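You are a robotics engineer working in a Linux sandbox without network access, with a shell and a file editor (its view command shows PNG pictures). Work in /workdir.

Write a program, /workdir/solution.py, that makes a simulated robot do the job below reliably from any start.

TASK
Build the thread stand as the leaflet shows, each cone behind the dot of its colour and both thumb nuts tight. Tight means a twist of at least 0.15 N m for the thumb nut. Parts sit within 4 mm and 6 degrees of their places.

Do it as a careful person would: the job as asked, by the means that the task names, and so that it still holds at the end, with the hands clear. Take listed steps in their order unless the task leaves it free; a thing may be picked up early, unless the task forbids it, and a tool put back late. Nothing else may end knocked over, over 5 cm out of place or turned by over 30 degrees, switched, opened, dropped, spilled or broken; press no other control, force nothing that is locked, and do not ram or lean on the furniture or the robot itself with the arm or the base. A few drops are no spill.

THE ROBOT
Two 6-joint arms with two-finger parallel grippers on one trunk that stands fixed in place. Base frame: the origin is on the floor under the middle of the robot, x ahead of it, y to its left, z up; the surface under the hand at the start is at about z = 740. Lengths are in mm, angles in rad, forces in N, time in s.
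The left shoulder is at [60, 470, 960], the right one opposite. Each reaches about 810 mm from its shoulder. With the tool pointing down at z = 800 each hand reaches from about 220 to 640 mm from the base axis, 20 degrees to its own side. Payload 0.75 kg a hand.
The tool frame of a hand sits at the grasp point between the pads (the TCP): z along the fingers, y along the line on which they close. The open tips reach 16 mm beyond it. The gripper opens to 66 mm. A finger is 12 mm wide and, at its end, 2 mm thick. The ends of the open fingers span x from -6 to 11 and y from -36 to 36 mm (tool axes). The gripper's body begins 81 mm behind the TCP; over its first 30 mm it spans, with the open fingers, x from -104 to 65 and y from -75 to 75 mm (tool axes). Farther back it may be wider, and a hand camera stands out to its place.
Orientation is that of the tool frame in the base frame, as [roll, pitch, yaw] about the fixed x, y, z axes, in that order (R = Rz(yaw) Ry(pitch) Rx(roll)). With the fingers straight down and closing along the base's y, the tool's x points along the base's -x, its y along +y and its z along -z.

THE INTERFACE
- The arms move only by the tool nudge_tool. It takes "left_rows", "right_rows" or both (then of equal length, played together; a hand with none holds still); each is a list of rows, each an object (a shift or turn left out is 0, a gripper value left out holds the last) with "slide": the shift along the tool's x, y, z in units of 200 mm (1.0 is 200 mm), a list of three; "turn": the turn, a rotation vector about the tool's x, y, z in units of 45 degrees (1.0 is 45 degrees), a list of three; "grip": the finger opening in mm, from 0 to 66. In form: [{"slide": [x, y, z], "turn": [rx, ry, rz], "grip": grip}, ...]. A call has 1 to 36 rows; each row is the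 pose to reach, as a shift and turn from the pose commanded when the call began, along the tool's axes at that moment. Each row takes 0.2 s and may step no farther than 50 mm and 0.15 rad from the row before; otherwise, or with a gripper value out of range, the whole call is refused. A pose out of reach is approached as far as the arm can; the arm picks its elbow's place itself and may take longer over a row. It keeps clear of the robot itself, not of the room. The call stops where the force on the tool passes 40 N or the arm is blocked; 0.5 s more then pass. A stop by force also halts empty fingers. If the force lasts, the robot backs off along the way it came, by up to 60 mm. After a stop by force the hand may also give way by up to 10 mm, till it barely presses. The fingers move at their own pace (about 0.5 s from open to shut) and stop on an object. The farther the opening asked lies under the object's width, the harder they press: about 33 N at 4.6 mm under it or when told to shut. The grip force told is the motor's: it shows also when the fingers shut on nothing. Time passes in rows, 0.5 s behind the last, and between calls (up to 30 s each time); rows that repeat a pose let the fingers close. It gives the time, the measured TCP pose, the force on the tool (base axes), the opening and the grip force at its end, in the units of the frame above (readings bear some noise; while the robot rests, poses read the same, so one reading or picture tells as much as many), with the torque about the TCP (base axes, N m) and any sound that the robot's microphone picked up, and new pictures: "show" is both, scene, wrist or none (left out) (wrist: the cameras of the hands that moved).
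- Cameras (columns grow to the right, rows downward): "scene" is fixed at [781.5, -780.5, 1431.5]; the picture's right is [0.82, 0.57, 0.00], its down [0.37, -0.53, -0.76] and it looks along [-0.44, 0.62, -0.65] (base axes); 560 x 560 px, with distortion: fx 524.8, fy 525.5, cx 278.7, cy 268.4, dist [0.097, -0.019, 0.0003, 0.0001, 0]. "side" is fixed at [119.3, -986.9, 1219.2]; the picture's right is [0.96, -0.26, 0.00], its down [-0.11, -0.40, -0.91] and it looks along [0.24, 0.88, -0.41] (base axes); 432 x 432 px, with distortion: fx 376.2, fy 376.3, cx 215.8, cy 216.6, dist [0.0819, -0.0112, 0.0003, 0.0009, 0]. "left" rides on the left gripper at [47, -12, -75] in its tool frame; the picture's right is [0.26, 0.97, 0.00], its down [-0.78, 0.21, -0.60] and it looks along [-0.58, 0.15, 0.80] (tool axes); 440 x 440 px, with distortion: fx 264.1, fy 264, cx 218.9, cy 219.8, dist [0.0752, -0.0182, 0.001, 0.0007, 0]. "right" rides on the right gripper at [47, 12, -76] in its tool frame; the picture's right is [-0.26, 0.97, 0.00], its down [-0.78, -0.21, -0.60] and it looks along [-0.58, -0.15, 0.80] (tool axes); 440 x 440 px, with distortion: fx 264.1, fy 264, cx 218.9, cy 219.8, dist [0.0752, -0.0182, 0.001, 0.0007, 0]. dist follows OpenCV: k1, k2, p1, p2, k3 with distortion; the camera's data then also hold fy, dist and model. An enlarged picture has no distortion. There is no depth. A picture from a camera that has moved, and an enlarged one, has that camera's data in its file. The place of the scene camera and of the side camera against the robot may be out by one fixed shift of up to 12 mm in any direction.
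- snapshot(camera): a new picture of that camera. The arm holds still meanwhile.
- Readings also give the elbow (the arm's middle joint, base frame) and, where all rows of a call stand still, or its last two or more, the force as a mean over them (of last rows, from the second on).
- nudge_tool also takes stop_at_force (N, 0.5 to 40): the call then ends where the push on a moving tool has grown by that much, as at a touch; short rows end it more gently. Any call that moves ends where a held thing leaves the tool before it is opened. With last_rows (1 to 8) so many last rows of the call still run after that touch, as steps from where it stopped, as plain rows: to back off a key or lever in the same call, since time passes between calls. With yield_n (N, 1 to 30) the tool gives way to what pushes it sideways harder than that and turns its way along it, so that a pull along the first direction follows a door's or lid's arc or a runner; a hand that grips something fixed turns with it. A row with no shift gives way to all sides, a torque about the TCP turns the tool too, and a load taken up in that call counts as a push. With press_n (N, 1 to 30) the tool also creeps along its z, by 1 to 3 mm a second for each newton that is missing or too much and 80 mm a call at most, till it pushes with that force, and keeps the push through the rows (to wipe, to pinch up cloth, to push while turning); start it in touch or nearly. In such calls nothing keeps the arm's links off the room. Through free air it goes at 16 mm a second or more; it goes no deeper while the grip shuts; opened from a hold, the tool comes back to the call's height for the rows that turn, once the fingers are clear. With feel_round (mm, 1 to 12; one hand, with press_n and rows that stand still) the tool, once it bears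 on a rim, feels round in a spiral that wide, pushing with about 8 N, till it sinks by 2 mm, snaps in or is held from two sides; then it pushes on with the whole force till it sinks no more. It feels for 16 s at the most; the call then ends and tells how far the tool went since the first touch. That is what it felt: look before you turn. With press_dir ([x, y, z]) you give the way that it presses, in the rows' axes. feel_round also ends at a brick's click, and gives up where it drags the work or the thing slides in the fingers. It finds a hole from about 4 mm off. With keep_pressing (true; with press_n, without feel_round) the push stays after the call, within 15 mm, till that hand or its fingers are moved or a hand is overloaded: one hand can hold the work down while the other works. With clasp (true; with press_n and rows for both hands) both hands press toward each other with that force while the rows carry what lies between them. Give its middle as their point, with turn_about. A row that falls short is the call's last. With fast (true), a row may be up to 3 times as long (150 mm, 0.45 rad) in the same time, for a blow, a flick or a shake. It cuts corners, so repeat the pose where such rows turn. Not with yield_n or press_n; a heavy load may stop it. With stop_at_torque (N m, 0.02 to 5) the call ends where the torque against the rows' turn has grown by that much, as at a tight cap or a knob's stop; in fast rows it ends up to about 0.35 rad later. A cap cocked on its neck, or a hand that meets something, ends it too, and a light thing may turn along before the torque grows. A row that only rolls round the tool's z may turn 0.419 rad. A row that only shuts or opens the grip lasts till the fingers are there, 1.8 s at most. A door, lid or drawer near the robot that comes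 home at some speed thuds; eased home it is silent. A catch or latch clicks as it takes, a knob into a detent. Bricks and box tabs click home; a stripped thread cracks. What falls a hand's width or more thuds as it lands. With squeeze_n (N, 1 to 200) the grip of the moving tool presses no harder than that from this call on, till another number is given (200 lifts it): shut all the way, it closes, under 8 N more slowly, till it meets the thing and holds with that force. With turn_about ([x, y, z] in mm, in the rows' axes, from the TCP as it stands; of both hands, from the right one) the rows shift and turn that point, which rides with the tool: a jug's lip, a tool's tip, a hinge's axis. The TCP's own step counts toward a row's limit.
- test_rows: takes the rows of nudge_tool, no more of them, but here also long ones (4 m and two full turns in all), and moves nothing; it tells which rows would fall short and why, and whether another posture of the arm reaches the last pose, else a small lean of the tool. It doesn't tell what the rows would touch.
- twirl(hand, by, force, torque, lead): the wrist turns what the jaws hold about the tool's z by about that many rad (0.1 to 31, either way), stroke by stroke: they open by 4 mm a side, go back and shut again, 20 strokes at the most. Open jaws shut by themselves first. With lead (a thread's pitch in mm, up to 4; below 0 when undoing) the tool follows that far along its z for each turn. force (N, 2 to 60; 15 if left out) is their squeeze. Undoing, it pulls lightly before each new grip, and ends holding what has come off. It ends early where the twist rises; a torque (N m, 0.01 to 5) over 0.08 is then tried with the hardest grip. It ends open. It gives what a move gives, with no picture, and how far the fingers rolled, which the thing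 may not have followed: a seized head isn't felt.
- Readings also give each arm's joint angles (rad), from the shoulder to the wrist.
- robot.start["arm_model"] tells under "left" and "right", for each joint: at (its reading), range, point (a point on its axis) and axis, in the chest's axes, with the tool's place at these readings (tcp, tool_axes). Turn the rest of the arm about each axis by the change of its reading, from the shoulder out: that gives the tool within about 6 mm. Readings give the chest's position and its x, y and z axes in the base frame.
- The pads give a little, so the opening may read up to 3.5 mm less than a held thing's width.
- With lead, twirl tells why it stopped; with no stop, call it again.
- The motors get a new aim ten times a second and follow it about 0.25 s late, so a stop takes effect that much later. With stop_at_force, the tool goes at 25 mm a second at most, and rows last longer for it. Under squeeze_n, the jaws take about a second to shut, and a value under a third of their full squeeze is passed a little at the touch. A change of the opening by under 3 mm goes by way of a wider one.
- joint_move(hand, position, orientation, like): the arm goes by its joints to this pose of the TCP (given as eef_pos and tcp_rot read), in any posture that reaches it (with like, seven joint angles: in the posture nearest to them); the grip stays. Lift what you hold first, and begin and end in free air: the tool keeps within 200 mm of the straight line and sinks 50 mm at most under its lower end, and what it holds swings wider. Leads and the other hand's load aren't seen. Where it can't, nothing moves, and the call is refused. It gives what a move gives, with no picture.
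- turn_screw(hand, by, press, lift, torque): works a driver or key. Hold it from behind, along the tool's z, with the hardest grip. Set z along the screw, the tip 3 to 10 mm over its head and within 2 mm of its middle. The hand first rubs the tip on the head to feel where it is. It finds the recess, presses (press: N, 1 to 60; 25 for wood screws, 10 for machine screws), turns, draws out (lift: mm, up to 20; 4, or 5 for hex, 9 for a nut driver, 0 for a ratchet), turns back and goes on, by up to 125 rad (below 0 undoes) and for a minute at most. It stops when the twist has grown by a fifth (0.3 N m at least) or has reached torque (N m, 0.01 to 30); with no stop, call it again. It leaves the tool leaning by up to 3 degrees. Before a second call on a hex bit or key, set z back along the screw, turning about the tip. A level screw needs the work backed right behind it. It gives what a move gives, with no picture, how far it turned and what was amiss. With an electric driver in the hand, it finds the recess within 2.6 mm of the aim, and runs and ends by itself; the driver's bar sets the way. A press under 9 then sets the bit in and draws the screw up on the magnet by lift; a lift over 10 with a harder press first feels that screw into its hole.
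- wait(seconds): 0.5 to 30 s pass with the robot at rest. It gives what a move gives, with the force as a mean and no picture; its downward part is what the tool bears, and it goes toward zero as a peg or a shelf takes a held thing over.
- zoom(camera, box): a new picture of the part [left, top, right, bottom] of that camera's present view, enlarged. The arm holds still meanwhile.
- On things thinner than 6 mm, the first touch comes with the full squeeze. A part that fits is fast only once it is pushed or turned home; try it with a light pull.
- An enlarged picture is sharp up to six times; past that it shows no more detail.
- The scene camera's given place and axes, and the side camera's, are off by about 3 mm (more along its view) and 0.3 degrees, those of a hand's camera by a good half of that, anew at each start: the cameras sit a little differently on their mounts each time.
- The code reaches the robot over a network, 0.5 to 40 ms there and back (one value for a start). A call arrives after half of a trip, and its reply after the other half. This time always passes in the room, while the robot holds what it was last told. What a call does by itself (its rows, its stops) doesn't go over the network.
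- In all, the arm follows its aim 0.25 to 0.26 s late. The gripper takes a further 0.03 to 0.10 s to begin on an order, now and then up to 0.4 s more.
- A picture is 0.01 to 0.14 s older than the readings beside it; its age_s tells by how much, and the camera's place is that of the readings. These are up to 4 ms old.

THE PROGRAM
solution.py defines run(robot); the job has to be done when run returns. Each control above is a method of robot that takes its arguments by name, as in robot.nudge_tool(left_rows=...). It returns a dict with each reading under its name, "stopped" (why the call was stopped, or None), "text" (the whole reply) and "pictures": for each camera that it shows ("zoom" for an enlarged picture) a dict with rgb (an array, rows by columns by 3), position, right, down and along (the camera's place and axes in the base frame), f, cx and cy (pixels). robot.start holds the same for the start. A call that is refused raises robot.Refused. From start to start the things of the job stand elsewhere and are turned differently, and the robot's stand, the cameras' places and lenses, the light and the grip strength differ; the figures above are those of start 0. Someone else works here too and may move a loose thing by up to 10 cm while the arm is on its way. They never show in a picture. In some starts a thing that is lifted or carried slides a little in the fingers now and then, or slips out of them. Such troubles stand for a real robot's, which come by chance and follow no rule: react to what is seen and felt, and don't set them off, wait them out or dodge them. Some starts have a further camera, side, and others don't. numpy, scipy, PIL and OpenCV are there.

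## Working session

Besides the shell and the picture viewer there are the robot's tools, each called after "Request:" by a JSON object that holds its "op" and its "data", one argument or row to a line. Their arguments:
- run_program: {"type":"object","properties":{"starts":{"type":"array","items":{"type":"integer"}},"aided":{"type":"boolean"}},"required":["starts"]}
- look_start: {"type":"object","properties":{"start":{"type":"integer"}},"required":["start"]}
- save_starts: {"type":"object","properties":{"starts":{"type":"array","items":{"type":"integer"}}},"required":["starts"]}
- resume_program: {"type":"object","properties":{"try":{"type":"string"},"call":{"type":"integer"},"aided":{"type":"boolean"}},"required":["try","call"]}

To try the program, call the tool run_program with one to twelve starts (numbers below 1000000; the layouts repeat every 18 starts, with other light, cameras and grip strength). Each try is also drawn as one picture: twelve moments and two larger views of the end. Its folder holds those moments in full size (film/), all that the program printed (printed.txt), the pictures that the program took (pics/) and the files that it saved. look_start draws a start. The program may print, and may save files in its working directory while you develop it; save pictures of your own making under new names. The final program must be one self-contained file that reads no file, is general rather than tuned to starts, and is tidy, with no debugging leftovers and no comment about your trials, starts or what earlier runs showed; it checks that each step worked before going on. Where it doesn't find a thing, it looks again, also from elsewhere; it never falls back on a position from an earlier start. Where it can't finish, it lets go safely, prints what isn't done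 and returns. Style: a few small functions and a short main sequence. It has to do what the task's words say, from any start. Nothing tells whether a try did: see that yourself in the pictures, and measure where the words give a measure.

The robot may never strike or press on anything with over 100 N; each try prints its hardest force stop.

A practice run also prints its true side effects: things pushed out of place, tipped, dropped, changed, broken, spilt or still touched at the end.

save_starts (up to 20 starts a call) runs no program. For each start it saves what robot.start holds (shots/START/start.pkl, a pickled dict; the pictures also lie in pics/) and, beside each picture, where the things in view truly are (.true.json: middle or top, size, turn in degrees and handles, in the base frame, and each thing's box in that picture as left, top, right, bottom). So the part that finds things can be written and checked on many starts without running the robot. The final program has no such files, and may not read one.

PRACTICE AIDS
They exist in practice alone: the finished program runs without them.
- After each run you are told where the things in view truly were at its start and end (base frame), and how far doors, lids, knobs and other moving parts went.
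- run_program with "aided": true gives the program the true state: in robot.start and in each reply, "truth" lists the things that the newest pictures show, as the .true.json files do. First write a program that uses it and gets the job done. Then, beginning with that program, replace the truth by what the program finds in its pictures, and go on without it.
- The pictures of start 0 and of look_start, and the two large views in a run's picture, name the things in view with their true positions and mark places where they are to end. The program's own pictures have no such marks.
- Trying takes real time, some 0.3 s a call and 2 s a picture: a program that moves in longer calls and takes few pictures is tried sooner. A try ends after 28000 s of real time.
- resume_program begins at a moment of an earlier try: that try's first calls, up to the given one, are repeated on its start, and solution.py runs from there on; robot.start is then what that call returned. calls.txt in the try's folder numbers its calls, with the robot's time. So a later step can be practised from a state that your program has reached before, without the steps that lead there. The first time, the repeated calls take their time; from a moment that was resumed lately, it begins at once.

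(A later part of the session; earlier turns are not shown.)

```bash
cd /workdir && cat src/40_arm.py src/50_world.py
```

```text
# --------------------------------------------------------------------- arm

SAG = radians([0, 0.135, 0.11, 0.5, 0.4, 0])                # per N m of weight
FRICTION = radians([0.14, 0.1, 0.12, 0.24, 0.3, 0.25])      # how far a joint trails its aim
LOAD_FRICTION = radians([0, 0.09, 0.1, 0.1, 0.1, 0])        # more of that per N m
BACKLASH = radians([0.02, 0.01, 0.04, 0.05, 0.05, 0.07])
OPEN = 66.0
FINGER_SPHERES = [(4.5, 1, 15, 1.2), (6.5, 3, 6, 2.3), (9, 5.7, -5, 3.3), (11, 9, -16, 5), (13, 12, -28, 7),
                  (17, 17, -43, 10), (12, 17, -60, 11)]
HAND_SPHERES = [(0, y, -90, 21) for y in range(-57, 58, 19)] + [
    (15, 0, -94, 22), (-15, 0, -94, 22), (54, 14, -86, 15), (54, -14, -86, 15), (40, 0, -108, 20), (-80, 0, -120, 36),
    (-50, 0, -128, 28), (-15, 26, -116, 24), (-15, -26, -116, 24), (0, 0, -135, 38), (0, 0, -168, 38)]


def hand_spheres(gap):
    return HAND_SPHERES + [(x * across, (gap / 2 + y) * side, z, radius) for x, y, z, radius in FINGER_SPHERES
                           for across in (-1, 0, 1) for side in (1, -1)]


class Arm:
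    """One arm. Its joint angles are the readings plus the calibrated offsets."""

    def __init__(self, robot, side):
        self.robot, self.side = robot, side
        self.errors = np.zeros(14)      # joint offsets, camera mount, flex of shoulder and elbow
        self.reading, self.play = None, np.zeros(6)
        self.goal = self.way = None     # where the joints were last sent, and in which direction
        self.trim = np.zeros((2, 6))    # learnt additions to sag and friction
        self.load = self.hold = None    # the part in the fingers and its pose in the tool's frame
        self.note(robot.start)
        self.aim = self.read_pose
        self.start_view = View(robot.start['pictures'][side])
        self.mount = inv(self.read_pose) @ self.start_view.pose

    def note(self, reply):
        self.reply = reply
        self.gap = reply[self.side + '_finger_gap']
        self.read_pose = shift(reply[self.side + '_eef_pos'])
        self.read_pose[:3, :3] = Rotation.from_euler('xyz', reply[self.side + '_tcp_rot']).as_matrix()
        before, self.reading = self.reading, inverse(self.side, self.read_pose, 0)
        if before is not None:
            self.play = np.clip(self.play + before - self.reading, -BACKLASH, BACKLASH)
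        if self.load:
            self.load.pose = self.tool @ self.hold

    def settle(self, aim=None):
        """Commands a pose outright; without one, that in which the arm now rests."""
        if aim is None:
            aim, self.trim[0] = forward(self.side, self.reading - SAG * weight_torque(self.reading)), 0
        self.aim, angles = aim, Rotation.from_matrix(aim[:3, :3]).as_euler('xyz')
        self.note(self.robot.joint_move(hand=self.side, position=aim[:3, 3].tolist(), orientation=angles.tolist(),
                                        like=list(self.reply[self.side + '_joint angles'])))

    def has_lost_load(self):
        return self.load and self.gap < self.load.kind.width - 6

    def leeway(self, q):
        """How far each joint is from its nearer limit."""
        low, high = JOINT_LIMITS + self.errors[:6]
        return np.minimum(q - low, high - q)

    def nearest(self, tools):
        """Joint angles for tool poses, cut to the joints' limits."""
        return inverse(self.side, tools).clip(*(JOINT_LIMITS + self.errors[:6]))

    def offsets(self, q, errors=None):
        errors = self.errors if errors is None else errors
        return errors[:6] + weight_torque(q) * np.r_[0, errors[12:], 0, 0, 0]

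    @property
    def q(self):
        return self.reading + self.play + self.offsets(self.reading)

    @property
    def tool(self):
        return forward(self.side, self.q)

    def camera(self, joints, errors):
        return forward(self.side, joints + self.offsets(joints, errors)) @ self.mount @ twist(errors[6:12])

    def look(self, part, margin):
        """A picture enlarged to a part and so many mm around it."""
        whole = self.start_view
        whole.pose = self.camera(self.reading + self.play, self.errors)
        edges, pixels, _ = projected(whole, part.kind.outline, part.pose)
        if len(edges) < 8:
            return self.picture()
        margin *= whole.scale(put(part.pose, edges[:, :3].mean(0)))
        half = np.clip((np.ptp(pixels, axis=0).max() / 2 + margin) / whole.size, 1 / 12, 1 / 2)
        middle = np.clip((pixels.min(0) + pixels.max(0)) / 2 / whole.size, half, 1 - half)
        return self.picture(np.r_[middle - half, middle + half])

    def picture(self, box=(0, 0, 1, 1)):
        """A picture from this hand, with the fingers masked out."""
        box = np.multiply(box, self.start_view.size).round().tolist()
        view = View(self.robot.zoom(camera=self.side, box=box)['pictures']['zoom'])
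        view.joints = self.reading + self.play
        view.pose = self.camera(view.joints, self.errors)
        pad = self.gap / 2 + (1.2 if self.load else 0)
        finger = np.array([(side * x, pad + y, z) for side in (1, -1) for x, y, z in
                           [(8, -1.5, 18.5), (8, 4, 18.5), (28, 5, -42), (28, 29, -42), (20, 7, -70), (20, 29, -70)]])
        return view.without([put(self.tool, finger * [1, side, 1]) for side in (1, -1)])

    def spheres(self, q, gap, loaded):
        """Centres and radii of spheres that fill the hand, its load and the forearm."""
        hand = hand_spheres(gap)
        if self.load and loaded:
            hand += [(*put(self.hold, sphere[:3]), sphere[3]) for sphere in self.load.kind.spheres]
        hand = np.array(hand)
        _, wrist, tool = links(self.side, q)
        forearm = put(wrist, [(0, 0, -z) for z in range(0, 250, 50)])
        return np.concatenate([put(tool, hand[:, :3]), forearm], -2), np.r_[hand[:, 3], [38] * 5]

    @property
    def bodies(self):
        return [box(shift(centre), r, r, -r, r, r) for centre, r in zip(*self.spheres(self.q, self.gap, False))]

    def lengths(self, path):
        """How many plain rows each stretch of a joint path takes."""
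        steps = np.linspace([self.q, *path[:-1]], path, 9)
        poses = forward(self.side, steps)
        moves = untwist((inv(poses[:-1]) @ poses[1:]).reshape(-1, 4, 4)).reshape(8, -1, 2, 3)
        return np.maximum(8 * (norm(moves, axis=-1) / [45, 0.14]).max((0, 2)), abs(steps[-1] - steps[0]).max(1) / 0.2)

    def aims(self, path, counts):
        """Poses to command so that the soft joints follow a path; the last comes twice."""
        steps = np.vstack([np.linspace(a, b, count + 1)[1:] for a, b, count in zip([self.q, *path], path, counts)])
        steps, ways = np.vstack([steps, steps[-1]]), [np.zeros(6)]
        for change in np.diff([self.q, *steps], axis=0):
            ways.append(np.clip(ways[-1] + change / radians(0.08), -1, 1))
        ways, torque = np.array(ways[1:]), weight_torque(steps)
        self.goal, self.way = steps[-1], ways[-1]
        lead = ways * (FRICTION + LOAD_FRICTION * abs(torque) + self.trim[1]).clip(0) - SAG * torque + self.trim[0]
        return forward(self.side, steps - self.offsets(steps) + ways * BACKLASH + lead)

    def learn(self):
        """Trims the allowance for sag and friction by where the joints came to rest."""
        miss = np.clip(self.goal - self.q, -0.015, 0.015) * (abs(self.way) > 0.9)
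        self.trim = np.clip(self.trim + [0.4 * miss, 0.2 * miss * self.way], [[-0.03], [-0.004]], [[0.03], [0.008]])

    def rows(self, aims, grip=None):
        """Rows for nudge_tool that lead through these poses."""
        steps = untwist(inv(self.aim) @ aims)
        self.aim = aims[-1]
        return [{'slide': (step[:3] / 200).tolist(), 'turn': (step[3:] / (pi / 4)).tolist(),
                 **({} if grip is None else {'grip': float(grip)})} for step in steps]


def send(aims, grip=None, **options):
    """Commands one or both arms through poses."""
    arm, poses = next(iter(aims.items()))
    for first in range(0, len(poses), 36):
        rows = {arm.side + '_rows': arm.rows(aims[arm][first:first + 36], grip) for arm in aims}
        reply = arm.robot.nudge_tool(**rows, **options)
        for arm in aims:
            arm.note(reply)
            if arm.side + ' hand out of reach' in reply['text']:
                log('out of reach', arm.side)
                arm.settle()
        if reply['stopped'] and 'stop_at_torque' not in options:
            raise Trouble(reply['stopped'])


def set_fingers(arms, grip):
    send({arm: arm.aim[None] for arm in arms}, grip)


def roll(arm, angle, **options):
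    """Screws the tool about its own axis, and gives the twist against it at the end in N m; infinite after a stop."""
    start, before = arm.aim, arm.reading[5]
    angles = np.r_[np.linspace(0, angle, 2 + int(abs(angle) / 0.4))[1:], angle, angle]
    send({arm: start @ spin(2, angles) @ up(PITCH * angles / 2 / pi)}, **options)
    if arm.reply['stopped']:
        arm.settle(start @ spin(2, arm.reading[5] - before))
        return np.inf
    return -arm.read_pose[:3, 2] @ arm.reply[arm.side + '_torque']


def follow(paths, grip, pace):
    """Leads one or both arms along joint paths, in step."""
    counts = (np.max([arm.lengths(path) for arm, path in paths.items()], 0) / pace).astype(int) + 1
    send({arm: arm.aims(path, counts) for arm, path in paths.items()}, grip, fast=True)


def glide(tools, grip=None, pace=0.5):
    """Takes one or both tools straight to poses."""
    paths = {arm: np.unwrap([arm.q, *inverse(arm.side, between(arm.tool, tool))], axis=0) for arm, tool in tools.items()}
    count = min(len(path) for path in paths.values()) - 1
    follow({arm: path[-count:] for arm, path in paths.items()}, grip, pace)


def steer(tools, tolerance, grip=None, point=(0, 0, 10)):
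    """Glides and corrects until a point of the first tool is close enough or rests on something, and gives its miss.

    The tolerance widens with every try after the fifth."""
    arm, tool = next(iter(tools.items()))
    tool, trim = forward(arm.side, inverse(arm.side, tool)), arm.trim
    for widening in np.maximum(np.arange(1, 13) / 5, 1):
        glide(tools, grip)
        for each in tools:
            each.learn()
        miss = put(tool, point) - put(arm.tool, point)
        log('steer', miss)
        if norm(miss / tolerance) < widening or miss[2] < -5 and arm.reply[arm.side + '_wrist_force'][2] > 13:
            break
    if norm(miss / tolerance) > 1.5:
        arm.trim = trim
    return norm(miss)


# ------------------------------------------------------------------- bench

ERROR_SPREAD = np.r_[radians([2, 2, 2, 2.5, 2.5, 2.5]), 2, 2, 2, radians([0.25] * 3), radians([0.03, 0.05])]
SIGHT_SPREAD = np.r_[0.3, 0.3, 0.3, radians([0.07] * 3)]
TRUNK = box(np.eye(4), 182, 650, 0, 835)


class Bench:
    """What is known of the robot's errors and of the things on the table."""

    def __init__(self, robot):
        self.robot = robot
        self.arms = [Arm(robot, side) for side in SIDES]
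        self.place = np.zeros(3)        # x, y and heading of the base
        self.doubt = np.diag(np.r_[ERROR_SPREAD, ERROR_SPREAD, 100, 100, 1] ** 2)
        self.colours, self.parts, self.fixtures, self.trays = [], [], [], []
        self.leaflet = self.rack = None
        self.worktop = None             # the stretch of table that the trays span
        self.reserved = []              # room where nothing is to be set down
        self.missing = []               # parts that were not found again
        self.random = np.random.default_rng(0)

    @property
    def base(self):
        return shift([*self.place[:2], TABLE]) @ spin(2, self.place[2])

    @property
    def loose(self):
        """The turned parts that stand on the table."""
        return [part for part in self.parts if isinstance(part.kind, Round) and not part.seated]

    def in_rack(self, part):
        return part.kind is POST and distances(part.pose[None, :3, 3], [self.rack]).min() < 0 and slant(part.pose) < 0.2

    def other(self, arm):
        return self.arms[1 - self.arms.index(arm)]

    def calibrate(self, arm, view, match, moved=0.0):
        """Kalman update of an arm's errors and the base's place from one sighting of the base."""
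        seen = inv(view.pose) @ match.pose
        carry = np.kron(np.eye(2), seen[:3, :3])
        carry[:3, 3:] = np.cross(seen[:3, 3], seen[:3, :3], axis=0)
        noise = carry @ inv(match.information) @ carry.T + np.diag(SIGHT_SPREAD ** 2)
        own = np.r_[14 * self.arms.index(arm) + np.arange(14), 28:31]
        self.doubt += np.diag(np.r_[0.005 * ERROR_SPREAD, 0.005 * ERROR_SPREAD, moved, moved, moved / 150] ** 2)

        def miss(x):
            base = shift([*x[14:16], TABLE]) @ spin(2, x[16])
            return untwist(inv(arm.camera(view.joints, x[:14])) @ base @ inv(seen))

        state = before = np.r_[self.arms[0].errors, self.arms[1].errors, self.place]
        slopes = np.zeros((6, len(state)))
        for _ in range(3):
            now = miss(state[own])
            slopes[:, own] = np.transpose([miss(state[own] + step) - now for step in 1e-5 * np.eye(17)]) / 1e-5
            gain = self.doubt @ slopes.T @ inv(slopes @ self.doubt @ slopes.T + noise)
            state = before - gain @ (now - slopes @ (state - before))
        self.doubt -= gain @ slopes @ self.doubt
        self.doubt = (self.doubt + self.doubt.T) / 2
        former = self.base
        self.arms[0].errors, self.arms[1].errors, self.place = np.split(state, [14, 28])
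        for part in self.parts:
            part.pose = self.base @ inv(former) @ part.pose if part.seated else part.pose
        view.pose = arm.camera(view.joints, arm.errors)

    def bodies(self, ignored=None):
        """All that a hand must keep clear of."""
        bodies = [box(np.eye(4), 2000, 2000, 0, TABLE), TRUNK, box(self.base, 177, 55, 0, PLATE, 14), *self.fixtures]
        bodies += [box(self.base @ shift([x, y, 0]), min(r, 11), min(r, 11), low, high, 2.5)
                   for x, y, r, low, _, high in BASE_SOLIDS]
        skipped = [ignored] + [arm.load for arm in self.arms]
        return bodies + [body for part in self.parts if part not in skipped for body in part.bodies]

    def floor(self, pose):
        """The height of what a loose part stands on."""
        for frame, half, height in [(self.base, (177, 55), PLATE)] + [(t, (115, 157), TRAY_FLOOR) for t in self.trays]:
            if (abs((inv(frame) @ pose)[:2, 3]) < half).all():
                return TABLE + height
        return TABLE

    def masked(self, view, wanted=None):
        """A view without the parts that may hide the wanted part, or the base."""
        near = [part for part in self.parts if wanted is None or part.top[2] > wanted.pose[2, 3] + 5
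                and apart(shift(part.top), view.pose) < apart(shift(wanted.top), view.pose) - 8]
        return view.without([corners(body, 2) for part in near for body in part.bodies])

    def sight_base(self, arm, moved=1.0):
        """Improves the calibration and the base's place; false if the base is plainly not where it was."""
        view = self.masked(arm.picture())
        match = fit([view], base_outline, self.base, [8, 8, 8, 2, 2, 2], [14, 9, 5, 3, 2])
        log('base', arm.side, match.share, match.count, untwist(inv(self.base) @ match.pose) * [1, 1, 1, 57, 57, 57], view=view if self.parts else None, shape=base_outline, pose=match.pose)
        if match.share > 0.65 and match.count > 45:
            self.calibrate(arm, view, match, moved)
        return match.share > 0.45 or match.count <= 40 * match.share

    def note_fixtures(self, views):
        self.trays = [find_tray(views, side) for side in SIDES]
        rack, sheet = find_rack(views, self.trays), find_leaflet(views)
        self.leaflet, self.rack = box(sheet, 215, 153, -6, 4), box(rack, 75, 18, 0, TRAY_FLOOR + RACK.height)
        prop = shift([*sheet[:2, 3], TABLE]) @ spin(2, heading(sheet)) @ shift([0, 60, 0])
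        self.fixtures = [self.rack, box(find_wall(views) @ shift([-200, 0, 0]), 205, 900, 0, 900),
                         self.leaflet, box(prop, 190, 70, 0, 120)]
        self.fixtures += [box(rack @ shift([x, -58, 0]), 2.3, 2.3, 0, 14, 2.3) for x in (-70, 0, 70)]
        bar, brims = find_bar(views).pose, []
        for tray, x, y in [(tray, 118, 160) for tray in self.trays] + [(up(TABLE - bar[2, 3]) @ bar, 182, 30)]:
            brims.append(put(tray, rectangle((0, 0, 0), x, y, 0, 10)[:, :3])[:, :2])
            self.fixtures += [box(tray, x, y, 0, TRAY_FLOOR - 3)]
            self.fixtures += [box(tray @ shift([side * (x - 2.5), 0, 0]), 2.5, y, 0, TRAY_RIM) for side in (1, -1)]
            self.fixtures += [box(tray @ shift([0, side * (y - 2.5), 0]), x, 2.5, 0, TRAY_RIM) for side in (1, -1)]
        self.worktop = cv2.convexHull(np.float32(np.vstack(brims)))
        self.parts += [Part(POST, rack @ spin(2, yaw) @ shift([50, 0, TRAY_FLOOR])) for yaw in (0, pi)]

    def note_bar(self, views):
        if any(part.kind is BAR and part.seated for part in self.parts):
            return
        match = find_bar(views)
        log('bar', match.share, match.pose[:3, 3])
        if match.share > 0.35:
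            self.parts = [part for part in self.parts if part.kind is not BAR] + [Part(BAR, match.pose)]

    def note_round_parts(self, views):
        """Replaces the loose turned parts by those that these views show."""
        former, self.missing = self.loose + self.missing, []
        self.parts = [part for part in self.parts if part not in former]
        sockets = [box(self.base @ shift([*at, 0]), 11, 11, PLATE, SOCKET_TOP) for at in SOCKETS]
        views = [view.without([corners(body, 2) for body in sockets + [self.leaflet]]) for view in views]
        for kind in (CONE, DISH, HOLDER, NUT, BOBBIN):
            found = [(match, view) for view in views
                     for match in find_round(self.masked(view), kind, (170, -700), (700, 1400))]
            for match, view in sorted(found, key=lambda pair: -pair[0].count * pair[0].share):
                pose = lowered(view, kind, match.pose, self.floor(match.pose))
                if distances(pose[None, :3, 3] + [0, 0, 4], [b for p in self.parts for b in p.bodies]).min() > 6:
                    part = Part(kind, pose, cone_colour(view, pose) if kind is CONE else None)
                    leaning = (old for old in alike(former, part) if slant(old.pose) > 0.2 and norm(old.top - part.top) < 8)
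                    self.parts.append(next(leaning, part))
        former.sort(key=lambda part: -min([apart(part.pose, twin.pose) for twin in alike(self.loose, part)] + [999]))
        for part in former:
            if len(alike(self.loose + self.missing, part)) < len(alike(former, part)):
                (self.parts if self.search(part, views) else self.missing).append(part)

    def note_posts(self, views):
        """Checks that the loose posts are where they last rested, and else searches for them."""
        views = [view.without([corners(self.rack, 2)]) for view in views]
        for post in [part for part in self.parts if part.kind is POST and not part.seated]:
            self.parts.remove(post)
            match = cross_check(views, POST, post.home, [4, 4, 0.1, 0.3, 0.3, 2], [12, 8, 5, 3])
            if match.share > 0.5 or not self.search(post, views):
                post.pose = match.pose
            self.parts.append(post)

    def search(self, part, views):
        """Looks for a fallen part around the way along which it was carried; true if it is found."""
        rims = [corners(body, 1) for body in self.fixtures if body[1][:2].min() < 3]
        views = [self.masked(view).without(rims) for view in views]
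        spots = shift([*itertools.product(range(200, 801, 50), range(-700, 701, 50), [0])])
        spots = spots[np.argsort(apart(spots, part.home) + apart(spots, part.pose))[:130]]
        matches = (match for spot in spots for match in find_fallen(views, part.kind, up(self.floor(spot)) @ spot))
        best = max(matches, key=Match.strength)
        if part.kind is POST:
            best = max(find_ends(views, best.pose), key=Match.strength)
        log('search', part.kind.name, best.share, best.count, put(best.pose, [0, 0, part.kind.height / 2]), np.degrees(slant(best.pose)))
        if best.share > 0.6:
            part.pose = part.home = best.pose
        return best.share > 0.6


def alike(parts, sample):
    return [part for part in parts if part.kind is sample.kind and part.colour == sample.colour]


def lowered(view, kind, pose, floor):
    """A sighted pose moved along the line of sight until it stands on a floor."""
    sight = put(pose, [0, 0, kind.height]) - view.pose[:3, 3]
    return shift(sight * (floor - pose[2, 3]) / sight[2]) @ pose


def cone_colour(view, pose):
    return colour_name(colour_at(view, put(pose, arc((0, 0, 97), 19, 0)[:, :3])))


def distances(points, bodies):
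    """From each point to each body; negative inside."""
    poses, halves, rounding = (np.array(column, np.float32) for column in zip(*bodies))
    frames = inv(poses)
    x, y, z = (abs(np.float32(points) @ frames[:, i, :3].T + frames[:, i, 3]) - halves[:, i] for i in range(3))

    def joined(a, b):
        return np.hypot(a.clip(0), b.clip(0)) + np.maximum(a, b).clip(None, 0)

    return joined(joined(x + rounding, y + rounding) - rounding, z)
```

```bash
cd /workdir && cat src/60_plan.py src/80_main.py
```

```text
# ---------------------------------------------------------------- planning

STANDOFF, NUT_REACH = 50.0, 546.0


def clearances(arm, q, gap, bodies, loaded=False):
    """From each of the arm's spheres to each body near them, for any number of postures."""
    centres, radii = arm.spheres(q, gap, loaded)
    some = centres.reshape(-1, len(radii), 3)[:, ::7].reshape(-1, 3)
    near = distances(np.unique((some / 40).round() * 40, axis=0), bodies).min(0)
    return distances(centres, [body for body, far in zip(bodies, near) if far < max(near.min(), 0) + 150]) - radii[:, None]


def cost_of(arm, tools, gap, bodies, lenient=False):
    """How awkward each tool pose is; infinite where it is out of reach or blocked."""
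    q = inverse(arm.side, tools)
    cost, ok = np.full(q.shape[:-1], np.inf), arm.leeway(q).min(-1) > -0.05 * lenient
    if ok.any():
        q = q[ok]
        room = clearances(arm, q, gap, bodies).min(-2)
        as_read = clearances(arm, q - arm.errors[:6], gap, [TRUNK]).min(-2)     # the robot's own guard goes by this
        squeeze = ((10 - np.c_[room, as_read]).clip(0) ** 2).sum(-1) / 10
        strain = 30 * ((0.25 - arm.leeway(q)).clip(0) ** 2).sum(-1) + 0.1 * abs(q[:, 5])
        cost[ok] = np.where(room.min(-1) > -3 * lenient, squeeze + strain, np.inf)
    return cost


def visit_cost(arm, tools, kind, lift, bodies, lenient=False):
    """The cost of coming to tool poses with open fingers and of lifting from them, or the reverse."""
    gap, cost = opening(kind), partial(cost_of, arm, bodies=bodies, lenient=lenient)
    on_the_way = cost(tools @ up(-STANDOFF / 2), gap) + cost(tools @ up(-STANDOFF), OPEN) + cost(up(lift) @ tools, gap)
    return cost(tools, gap) + on_the_way / 2


def opening(kind):
    return kind.width + 11


def room_along(arm, path, gap, bodies):
    """The least clearance on a joint path, leaving out what is as near at one of its ends."""
    steps = np.vstack([np.linspace(a, b, 3 + int(abs(b - a).max() / 0.05)) for a, b in zip(path, path[1:])])
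    room = clearances(arm, steps, gap, bodies, True)
    return room[room < np.minimum(room[0], room[-1]) - 2].min(initial=99)


def way_up(arm, q, gap, bodies):
    """Postures that rise from one, after a step aside if something is close over it."""
    options = []
    for aside in [np.zeros(3), *arc((0, 0, 5), 20, 0, 8)[:, :3], *arc((0, 0, 5), 45, 0, 8)[:, :3]]:
        way = arm.nearest(shift(aside) @ up(np.arange(0 if aside.any() else 50, 301, 50)) @ forward(arm.side, q))
        options.append((min(room_along(arm, [q, *way], gap, bodies), 15) - norm(aside) / 7, way))
        if options[0][0] > 8:
            break
    return max(options, key=lambda option: option[0])[1]


def travel(bench, arm, goal, grip=None):
    """Moves an arm to a posture, rising as high as it must to keep clear of things."""
    bodies, gap, options = bench.bodies() + bench.other(arm).bodies, max(arm.gap, grip or 0), []
    rise, fall = (way_up(arm, end, gap, bodies) for end in (arm.q, goal))
    for first, last in sorted(itertools.product((0, 1, 2, 3, 4, 5, 7), repeat=2), key=sum):
        path = [*rise[:first], *fall[:last][::-1], goal]
        options.append((room_along(arm, [arm.q, *path], gap, bodies), path))
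        if options[-1][0] > 30:
            break
    room, path = max(options, key=lambda option: option[0] - len(option[1]) / 10)
    log('travel', room, len(path), len(rise), len(fall)) if room < 10 or len(rise) + len(fall) > 12 else None
    if room < 0:
        raise Trouble('there is no free way for the %s arm' % arm.side)
    arm.trim = arm.trim * [[0.5], [0.8]]
    follow({arm: path}, grip, 0.6 if room < 20 else 1.2 if arm.load else 1.8)


def posture(arm, x, y, z, yaw, lean):
    """Joint angles for a pose of the left hand, or its mirror image for the right; in degrees."""
    side = SIDES[arm.side]
    return arm.nearest(shift([x, side * y, z]) @ pointing(radians(-side * yaw), radians(lean)))


def park(bench, arm):
    rest = posture(arm, 270, 450, 1060, 0, 0)
    if abs(arm.q - rest).max() > 0.1:
        travel(bench, arm, rest)


def call_up(bench, arm):
    """Clears the table for one arm."""
    if not bench.other(arm).load:
        park(bench, bench.other(arm))


@dataclass
class Seat:
    """Where a part belongs: its pose on the base, and how far above that it meets its pin or socket."""
    kind: object
    place: np.ndarray
    depth: float
    colour: str = None
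    part: Part = None

    @property
    def grips(self):
        return self.kind.grips[:5 if self.kind is POST else 8]


def best_carry(bench, part, start, end, depth, grips):
    """The cheapest (cost, arm, grip in the part's frame) to take a part from one pose to another."""
    bodies, options = bench.bodies(part), []
    choices = part.kind.turns[:, None] @ grips
    for arm in bench.arms:
        cost = visit_cost(arm, start @ choices, part.kind, 45, bodies)
        if np.isfinite(cost).any():
            cost += visit_cost(arm, end @ choices, part.kind, depth + 20, bodies).min(0) + 0.1 * np.arange(len(grips)) ** 2
        best = np.unravel_index(cost.argmin(), cost.shape)
        options.append((cost[best], arm, choices[best]))
    return min(options, key=lambda option: option[0])


def best_turn(bench, arm, pose, depth):
    """The cheapest (cost, turn of the part) to put a part at a pose as it is held."""
    kind = arm.load.kind
    cost = visit_cost(arm, up(3) @ pose @ kind.turns @ inv(arm.hold), kind, depth + 10, bench.bodies(), lenient=True)
    return cost.min(), kind.turns[cost.argmin()]


def best_relay(bench, part, seat):
    """The cheapest (cost, arm, grip) to take a part to a spot from where it can go on to its seat, if it has one."""
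    options = [(np.inf, None, None)]
    for spot in free_spots(bench, part):
        cost, arm, grip = best_carry(bench, part, part.pose, spot, 30, part.kind.grips)
        options.append((cost + (cost < np.inf and onward_cost(bench, part, spot, seat)), arm, grip))
    return min(options, key=lambda option: option[0])


def onward_cost(bench, part, spot, seat):
    return 2 * best_carry(bench, part, spot, bench.base @ seat.place, seat.depth, seat.grips)[0] if seat else 0


def best_handover(bench, part, seat):
    """Giver, its grip, the taker's grip and the part's pose for passing a part from hand to hand."""
    bodies, kind = bench.bodies(part), part.kind
    giver = min(bench.arms, key=lambda arm: 0 if arm.load else norm(shoulder(arm.side) - part.top))
    taker, choices = bench.other(giver), kind.turns[:, None] @ kind.grips
    if giver.load:
        misfit = norm((giver.hold @ choices)[..., :3, :3] - np.eye(3), axis=(2, 3))
        fetch = np.where(misfit == misfit.min(), 0, np.inf)
    else:
        fetch = visit_cost(giver, part.pose @ choices, kind, 45, bodies)
    bring = visit_cost(taker, bench.base @ seat.place @ choices, kind, seat.depth + 20, bodies)
    bring[:], bring[:, len(seat.grips):] = bring.min(0), np.inf
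    middles = shift([(x, y, 900) for x in (300, 360, 420) for y in (-60, 0, 60)])
    meetings, options = (middles[:, None] @ Round.turns[::2]).reshape(-1, 4, 4), [(np.inf,)]
    gives, takes = ([(choice, cost + visit_cost(arm, meetings @ choice, kind, 0, bodies))
                     for choice, cost in zip(choices[costs < np.inf], costs[costs < np.inf])]
                    for arm, costs in ((giver, fetch), (taker, bring)))
    hand = np.array(hand_spheres(opening(kind)))
    for (give, first), (take, second) in itertools.product(gives, takes):
        spans = norm(put(give, hand[:, :3])[:, None] - put(take, hand[:, :3]), axis=2)
        room = (spans - hand[:, 3] - hand[:, 3:]).min()
        if room > 8:
            options.append(((first + second).min() - min(room, 30) / 5, give, take, meetings[(first + second).argmin()]))
    cost, *plan = min(options, key=lambda option: option[0])
    if np.isinf(cost):
        raise Trouble('the %s cannot be passed from hand to hand' % kind.name)
    return giver, *plan


def best_slide(bench):
    """The shortest free shift of the base after which an upright hand reaches each nut."""
    slides = np.array([(x, y, 0) for x in range(-150, 1, 5) for y in range(-150, 151, 5)])
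    sockets = put(shift(slides) @ bench.base, [(*at, 0) for at in SOCKETS])
    reach = np.min([norm((sockets - shoulder(side))[..., :2], axis=2) for side in SIDES], 0).max(1)
    rim = put(bench.base, rectangle((0, 0, 10), 177, 55, 0, 10, 14)[:, :3])
    cost = norm(slides, axis=1) + 10 * (reach - NUT_REACH + 8 * slides.any(1)).clip(0)
    for slide in slides[np.argsort(cost)]:
        if not slide.any() or distances(np.vstack(np.linspace(rim, rim + slide, 9)[1:]), bench.fixtures).min() > 3:
            return slide


def free_spots(bench, part):
    """Poses where a part could stand in between, those that both arms reach well first."""
    spots = shift([(x, y, 0) for x in range(250, 600, 12) for y in range(-264, 265, 24)])
    spots[:, 2, 3] = [bench.floor(spot) for spot in spots]
    brim = shift(arc((0, 0, 0), min(part.kind.radius, 20), 0, 6)[:, :3])
    level = [all(bench.floor(point) == spot[2, 3] for point in spot @ brim) for spot in spots]
    bodies = bench.bodies(part) + bench.reserved
    upright = [box(pose, *half[:2], -900, 900, corner) if slant(pose) < 0.1 else (pose, half, corner)
               for pose, half, corner in bodies]
    tall = np.array([corners(body)[:, 2].max() for body in bodies]) > spots[:, 2, 3:] + 2
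    room = np.where(tall, distances(spots[:, :3, 3], upright), np.inf).min(1) - part.kind.radius
    cost = np.hypot(spots[:, 0, 3] - 60, abs(spots[:, 1, 3]) + 470) - 3 * room.clip(None, 30)
    chosen = []
    for i in np.argsort(cost):
        inside = cv2.pointPolygonTest(bench.worktop, spots[i, :2, 3].tolist(), True) - part.kind.radius
        if level[i] and min(room[i], inside) > 8 and all(apart(spots[i], other) > 40 for other in chosen):
            chosen.append(spots[i])
    return chosen[:10]


# -------------------------------------------------------------------- main

ATTEMPTS = 5


def look_around(bench):
    """Finds everything that is not yet on the stand."""
    wide, close = (sum(views, []) for views in zip(*(survey(bench, arm) for arm in bench.arms)))
    if not bench.trays:
        bench.note_fixtures(wide)
    bench.note_bar(wide)
    bench.note_round_parts(close)
    bench.note_posts(wide + close)
    log([p.kind.name + str(p.colour or '') for p in bench.parts if not p.seated])


def get_ready(bench):
    """Calibrates both arms and finds everything on the table."""
    bench.fixtures = [box(shift([600, side * 500, 0]), 170, 360, 0, 990) for side in (1, -1)]
    for arm in bench.arms:
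        arm.settle()
    for arm in bench.arms[::-1]:
        calibrate(bench, arm)
    look_around(bench)


def list_seats(bench):
    seats = [Seat(BOBBIN, shift([*PIN, PLATE]), PIN_TOP - PLATE)]
    spindles = sorted(zip(SPINDLES, bench.colours), key=lambda pair: put(bench.base, [*pair[0], 0])[1])
    seats += [Seat(DISH, shift([*at, PLATE]), SPINDLE_TOP - PLATE) for at, _ in spindles[::-1]]
    seats += [Seat(HOLDER, shift([*at, PLATE + 18]), SPINDLE_TOP - PLATE - 18) for at, _ in spindles]
    seats += [Seat(CONE, shift([*at, PLATE + 3]), SPINDLE_TOP - PLATE - 3, colour) for at, colour in spindles]
    sockets = sorted(SOCKETS, key=lambda at: -put(bench.base, [*at, 0])[1])
    seats += [Seat(POST, shift([*at, POST_FOOT]), SOCKET_TOP - POST_FOOT) for at in sockets]
    seats += [Seat(BAR, shift([*np.mean(SOCKETS, 0), POST_FOOT + 200]), 20)]
    return seats + [Seat(NUT, shift([*at, POST_FOOT + 214]), 6) for at in sockets]


def free_hands(bench):
    """Opens and draws back each hand that has lost its part or has not taken one over."""
    for arm in bench.arms:
        arm.settle()
        if arm.has_lost_load():
            arm.load = None
    for arm in bench.arms:
        if arm.load and arm.load.kind is POST and bench.other(arm).load and not sideways(POST, arm.hold):
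            arm.load = None
        if not arm.load and arm.gap < OPEN - 3:
            set_fingers([arm], min(arm.gap + 11, OPEN))
            glide({arm: arm.tool @ up(-45)})


def lay_back(arms, height):
    """Lays the bar down. If it hangs from one hand, that hand sinks on an arc round the bar's free end."""
    home, end = arms[0].load.home, np.sign(inv(arms[0].hold)[0, 3]) * (len(arms) == 1)
    heights = np.linspace(height, 36, 2 + int(abs(height) / 40))
    spans = np.sqrt((312 ** 2 - (heights + 12) ** 2).clip(0))
    poses = home @ shift(np.outer(spans - spans[0], [end, 0, 0]))
    for pose in up(heights) @ poses:
        glide(holding(arms, pose))
    lower(arms, poses[-1])


def put_away(bench):
    """Lays a held bar back, or stands any other held part on a free spot."""
    arms = [arm for arm in bench.arms if arm.load]
    if not arms:
        return
    part, pose = arms[0].load, arms[0].tool @ arms[0].hold
    if bench.floor(pose) == TABLE + PLATE:
        clear = TABLE + (POST_FOOT + 240 if part.kind in (BAR, NUT) else SPINDLE_TOP + 20)
        glide({arm: up(np.clip(clear - pose[2, 3], 0, 110)) @ arm.tool for arm in arms})
    if part.kind is BAR:
        lay_back(arms, (arms[0].tool @ arms[0].hold - part.home)[2, 3])
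    else:
        set_down(bench, arms[0])


def recover(bench):
    """Puts down a turned part, or the bar if one hand has lost it, and with empty hands looks for everything again."""
    free_hands(bench)
    held = [arm.load.kind for arm in bench.arms if arm.load]
    if held not in ([POST], [BAR, BAR]):
        put_away(bench)
        locate_base(bench, bench.arms[0], 100)
        look_around(bench)


def persist(bench, step, *details):
    """Does a step, and after any trouble takes stock and tries it again."""
    for attempt in range(ATTEMPTS):
        try:
            if attempt:
                recover(bench)
            return step(bench, *details)
        except (Trouble, bench.robot.Refused) as trouble:
            log('TROUBLE', trouble, snap=1)
            if attempt == ATTEMPTS - 1:
                raise


def finish(bench):
    """Puts down what is still held and takes both hands clear."""
    for step in [free_hands, put_away] * 2 + [partial(park, arm=arm) for arm in bench.arms]:
        try:
            step(bench)
        except (Trouble, bench.robot.Refused) as trouble:
            print('While clearing the hands: %s.' % trouble)


def run(robot):
    bench, todo = Bench(robot), []
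    try:
        get_ready(bench)
        todo = list_seats(bench)
        while todo:
            log('=== seat', todo[0].kind.name, todo[0].place[:3, 3])
            for step in {BAR: [fit_bar], NUT: [start_nut, tighten]}.get(todo[0].kind, [fit_on]):
                persist(bench, step, todo[0])
            if todo.pop(0).kind is BOBBIN:
                persist(bench, draw_base_closer)
        print('The thread stand is built.')
    except (Trouble, robot.Refused) as trouble:
        log('FAIL', trouble)
        print('Stopped: %s. Not done: %s.' % (trouble, ', '.join(seat.kind.name for seat in todo) or 'everything'))
    finish(bench)
```

```bash
cd /workdir && sed -n 1,270p src/70_skills.py
```

```text
# ----------------------------------------------------------------- looking

FIRST_LOOKS = [(350, 130, 1050, 70, -5), (380, 160, 1050, 35, 0), (300, 120, 1060, 45, 0), (420, 200, 1050, 90, 5)]
SURVEY = [(300, 120, 1060, 20, -10), (340, 110, 1060, 0, -20), (290, 320, 1070, 10, -10), (290, 510, 1070, 10, -10),
          (440, 410, 1060, 0, -20), (490, 480, 1040, 5, -3), (480, 260, 1040, 10, -3), (490, 260, 1060, 90, -20),
          (350, 130, 1050, 70, -5)]
TILES = [(0, 0, 0.56, 0.56), (0.44, 0, 1, 0.56), (0.22, 0.3, 0.78, 0.86)]
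CALIBRATION = [(60, 260, -100, 0), (0, 260, -40, 5), (60, 260, 30, 0), (40, 260, 100, 0), (0, 190, 150, -20),
               (70, 180, 80, -5), (0, 180, 0, 10), (70, 180, -70, -10), (20, 190, -150, -20)]


def locate_base(bench, arm, moved=0):
    """Finds the base anew and reads the colours of its dots."""
    call_up(bench, arm)
    cargo = [put(inv(bench.base), corners(body, 2)) for part in bench.parts if part.seated for body in part.bodies]
    for place in FIRST_LOOKS:
        travel(bench, arm, posture(arm, *place), OPEN)
        view = arm.picture()
        match = find_base(view, cargo, bench.base)
        log('locate', arm.side, match.share, match.count, view=view, shape=base_outline, pose=match.pose)
        colours = dot_colours(view, match.pose)
        if match.share > 0.6 and match.count > 90 and (bench.colours or set(colours) == set(HUES)):
            if not bench.colours:
                bench.place, bench.colours = np.r_[match.pose[:2, 3], heading(match.pose)], colours
            return bench.calibrate(arm, view, match, moved)
    raise Trouble('the base was not found')


def calibrate(bench, arm):
    """Looks at the base from all round."""
    locate_base(bench, arm)
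    side = SIDES[arm.side]
    for along, height, yaw, lean in CALIBRATION:
        point = bench.base[:3, 3] + [0, side * along, PLATE]
        bearing = np.arctan2(*(point - shoulder(arm.side))[1::-1])
        tool = shift(point) @ pointing(bearing - side * radians(yaw), radians(lean)) @ shift([20, 0, -height])
        travel(bench, arm, arm.nearest(tool))
        if not bench.sight_base(arm, moved=0):
            locate_base(bench, arm, 100)


def survey(bench, arm):
    """Wide and enlarged views of this arm's half of the table, from other places each time."""
    call_up(bench, arm)
    wide, close = [], []
    for place in SURVEY:
        aside = bench.random.uniform([-30, -50, 0, -25, -5], [20, 0, 0, 25, 5]) * bool(bench.parts)
        travel(bench, arm, posture(arm, *(place + aside)), OPEN)
        wide.append(arm.picture())
        close += [arm.picture(tile) for tile in TILES]
    return wide, close


def sideways(kind, grip):
    """Whether a post is gripped across, so that the hand's camera sees neither of its ends well."""
    return kind is POST and grip[2, 2] > -0.6


def measure(bench, arm, part, spread, rise=4.0, askew=0.3):
    """Fits a part in a close picture. It may lie so many mm aside and higher, and a held one may have swivelled."""
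    kind, size, other = part.kind, part.kind.height + part.kind.radius, bench.other(arm)
    tilt, swivel = askew + size / 130, 200 / (size + 30) * (arm.load is part)
    hidden = arm.load.bodies if arm.load not in (None, part) and kind is not FOOT else []
    if kind is POST and other.load is part:
        tilt, hidden = 2.5 * tilt, other.bodies
    if kind is POST and part.pose[2, 3] < TABLE + SOCKET_TOP - 10:
        hidden.append(box(part.pose, 6, 6, 0, 30))
    view = bench.masked(arm.look(part, spread + 8), part).without([corners(body, 2) for body in hidden])
    slack = [spread, spread, rise, tilt, tilt + swivel, 5]
    if not arm.load and sideways(kind, inv(part.pose) @ arm.tool):
        slack = [0.1, spread, 0.1, tilt, 0.1, 1]
    match = seek_part(view, kind, part.pose, slack, heading(inv(part.pose) @ arm.tool))
    log('measure', kind.name.replace('post foot', 'foot'), arm.side, match.share, match.count, match.pose[:3, 3] - part.pose[:3, 3], np.degrees(slant(match.pose)), view=view, shape=kind.outline, pose=match.pose, extra=(part.pose, arm.tool, bench.base, arm.load is part, spread, rise))
    return match


# ---------------------------------------------------------------- handling

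def sight_grip(bench, arm, part, grip, spread):
    """Measures a part that is to be taken, and gives how far the grip is from where it was expected."""
    by_rack = sideways(part.kind, grip) and bench.in_rack(part)
    match = measure(bench, arm, Part(RACK, part.pose) if by_rack else part, spread)
    if match.share < 0.62 and not by_rack:
        wider = measure(bench, arm, part, spread, **({'rise': 15} if part.kind is POST else {'askew': 6}))
        match = wider if wider.share > 0.62 else match
    if match.share < 0.45:
        raise Trouble('the %s is not where it was' % part.kind.name)
    moved, part.pose = apart(*[match.pose, part.pose] @ grip @ up(-25)), match.pose
    return moved


def reach_for(bench, arm, part, grip):
    """Brings the open fingers around a part from over it, looking on the way, and gives its pose."""
    gap, moved = opening(part.kind), sight_grip(bench, arm, part, grip, 12)
    for _ in range(3):
        if moved > 14 and np.isinf(cost_of(arm, part.pose @ grip @ up([0, -30]), gap, bench.bodies(part))).any():
            raise Trouble('the %s has been moved' % part.kind.name)
        steer({arm: part.pose @ grip @ up(-30)}, (2.5, 2.5, 5), max(gap, 50))
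        moved = sight_grip(bench, arm, part, grip, 5)
        if moved < 8:
            break
    else:
        raise Trouble('the %s does not keep still' % part.kind.name)
    if gap < 50:
        set_fingers([arm], gap)
    if steer({arm: part.pose @ grip}, 1.5) > 7:
        raise Trouble('the fingers do not get round the %s' % part.kind.name)
    return part.pose


def hover(bench, arm, part, grip):
    travel(bench, arm, inverse(arm.side, part.pose @ grip @ up(-STANDOFF)), OPEN)


def grasp(bench, part, grips):
    for arm, grip in grips.items():
        hover(bench, arm, part, grip)
    seen = {arm: reach_for(bench, arm, part, grip) for arm, grip in grips.items()}
    set_fingers(grips, 0)
    log('gap', [arm.gap for arm in grips])
    if any(abs(arm.gap - part.kind.width + 1) > 5 for arm in grips):
        raise Trouble('the fingers missed the %s' % part.kind.name)
    for arm in grips:
        arm.load, arm.hold = part, inv(arm.tool) @ seen[arm]
    check_hold(bench, grips)


def pick(bench, part, grips):
    """Grasps and lifts a part; one that lies goes higher, as it may swing down."""
    arm = next(iter(grips))
    if len(grips) == 1:
        call_up(bench, arm)
    part.home, racked = part.pose, bench.in_rack(part)
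    grasp(bench, part, grips)
    part.home = part.pose
    glide({arm: up(45 + 40 * slant(part.home)) @ arm.tool for arm in grips})
    if racked:
        stayed, rose = (measure(bench, arm, Part(RACK, pose), 4, askew=3) for pose in (part.home, part.pose))
        if rose.share > max(stayed.share, 0.7) and rose.pose[2, 3] > part.home[2, 3] + 22:
            lower([arm], part.home)
            raise Trouble('the post sticks in its rack')
    check_hold(bench, grips)


def find_swung(arm):
    """The best match for a held part that has swung far round between the fingertips."""
    view, kind, pivot = arm.picture(), arm.load.kind, arm.tool @ up(10)
    poses = pivot @ spin(1, radians(np.arange(-90, 91, 5))) @ inv(pivot) @ arm.load.pose
    matches = (fit([view], kind.outline, pose, [3, 1, 3, 2, 5, 2], [14, 9, 5, 3], inv(pose) @ pivot) for pose in poses)
    return max(matches, key=lambda match: match.share * min(match.count, 80))


def check_hold(bench, arms):
    """Measures how the part lies in the fingers."""
    if any(arm.has_lost_load() for arm in arms):
        raise Trouble('a part has slipped out of the fingers')
    for arm in arms:
        part, kind = arm.load, arm.load.kind
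        part.pose = arm.tool @ arm.hold
        match = measure(bench, arm, part, 3, 3)
        if match.share < 0.6 and len(arms) == 1 and kind is not POST:
            swung = find_swung(arm)
            log('swung', swung.share, swung.count, np.degrees(slant(swung.pose)))
            match = swung if swung.share > max(0.6, match.share + 0.2) else match
        if match.share < 0.4:
            raise Trouble('the %s is not in the fingers as it should be' % kind.name)
        if not sideways(kind, arm.hold):
            part.pose, arm.hold = match.pose, inv(arm.tool) @ match.pose
        log('hold', arm.hold[:3, 3], np.degrees(arm.hold[:2, 2]), arm.gap)


def holding(arms, pose):
    """The tool poses that bring the held part to a pose."""
    return {arm: pose @ inv(arm.hold) for arm in arms}


def carry(bench, arm, pose, depth):
    """Takes the held part over a pose, and gives that pose turned as it suits the arm."""
    cost, turn = best_turn(bench, arm, pose, depth)
    if np.isinf(cost):
        raise Trouble('the %s cannot be put there as it is held' % arm.load.kind.name)
    travel(bench, arm, inverse(arm.side, up(depth + 30) @ pose @ turn @ inv(arm.hold)))
    check_hold(bench, [arm])
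    return pose @ turn


def let_go(arms):
    """Opens the fingers, draws back and gives the part."""
    part = arms[0].load
    set_fingers(arms, opening(part.kind))
    for arm in arms:
        arm.load = None
    glide({arm: arm.tool @ up(-STANDOFF) for arm in arms})
    return part


def lower(arms, pose):
    """Stands the held part down at a pose from over it."""
    steer(holding(arms, up(36) @ pose), (2, 2, 5), point=arms[0].hold[:3, 3])
    glide(holding(arms, up(-4) @ pose), pace=0.3)
    glide({arm: arm.tool for arm in arms})
    let_go(arms).pose = pose


def set_down(bench, arm, seat=None):
    """Stands the held part on a free spot, if possible on one from where it can go on to a seat."""
    spots = free_spots(bench, arm.load) + [arm.load.home]
    costs = [best_turn(bench, arm, spot, 10)[0] + min(onward_cost(bench, arm.load, spot, seat), 500) for spot in spots]
    costs[-1] += 1000
    log('relay', spots[np.argmin(costs)][:3, 3], min(costs))
    lower([arm], carry(bench, arm, spots[np.argmin(costs)], 10))


def hand_over(bench, part, seat):
    """Passes a part from one hand to the other, which it gives."""
    giver, give, take, meeting = best_handover(bench, part, seat)
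    log('plan', giver.side, give[2, 3], np.degrees(np.arcsin(-give[2, 0])), take[2, 3], np.degrees(np.arcsin(-take[2, 0])), meeting[:3, 3])
    if not giver.load:
        pick(bench, part, {giver: give})
    travel(bench, giver, inverse(giver.side, meeting @ inv(giver.hold)))
    check_hold(bench, [giver])
    grasp(bench, part, {bench.other(giver): take})
    let_go([giver])
    park(bench, giver)
    return bench.other(giver)


def move_aside(bench, parts, room):
    """Moves the first of these parts that a hand can take out of a room."""
    bench.reserved = [room]
    for part in parts:
        cost, arm, grip = best_relay(bench, part, None)
        if cost < np.inf:
            log('plan', 'room', part.kind.name, part.pose[:3, 3])
            pick(bench, part, {arm: grip})
            set_down(bench, arm)
            break
    bench.reserved = []


def make_room(bench, part):
    """Moves the loose part that is most in the way to another one."""
    near = min(map(shoulder, SIDES), key=lambda point: norm(point - part.top))
    front = part.top + 90 * (near - part.top) / norm(near - part.top)
    others = [other for other in bench.loose if other is not part and apart(other.pose, shift(front)) < 120]
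    others.sort(key=lambda other: distances(front[None], other.bodies).min())
    move_aside(bench, others, box(shift(front), 120, 120, 0, 1, 120))


def choose(bench, seat):
    """The nearest part that suits a seat."""
    suited = [part for part in alike(bench.parts, seat) if not part.seated]
    if not suited:
        raise Trouble('no %s was found' % seat.kind.name)
    return min(suited, key=lambda part: apart(part.pose, bench.base @ seat.place))


def fetch(bench, seat):
    """Gets a part for a seat into a hand that can fit it, and gives that arm."""
    goal = bench.base @ seat.place
    for arm in bench.arms:
        if arm.load:
            fits = best_turn(bench, arm, goal, seat.depth)[0] < np.inf and not sideways(seat.kind, arm.hold)
            return arm if fits or seat.kind is not POST else hand_over(bench, arm.load, seat)
    part = choose(bench, seat)
    for detour in (4, 12, 24, 48):
        cost, arm, grip = best_carry(bench, part, part.pose, goal, seat.depth, seat.grips)
        relay = best_relay(bench, part, seat) if cost > detour and part.kind is not POST else (np.inf,)
        if cost < relay[0] / 3 + detour:
            log('direct', cost, arm.side, np.degrees(np.arcsin(-grip[2, 0])))
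```

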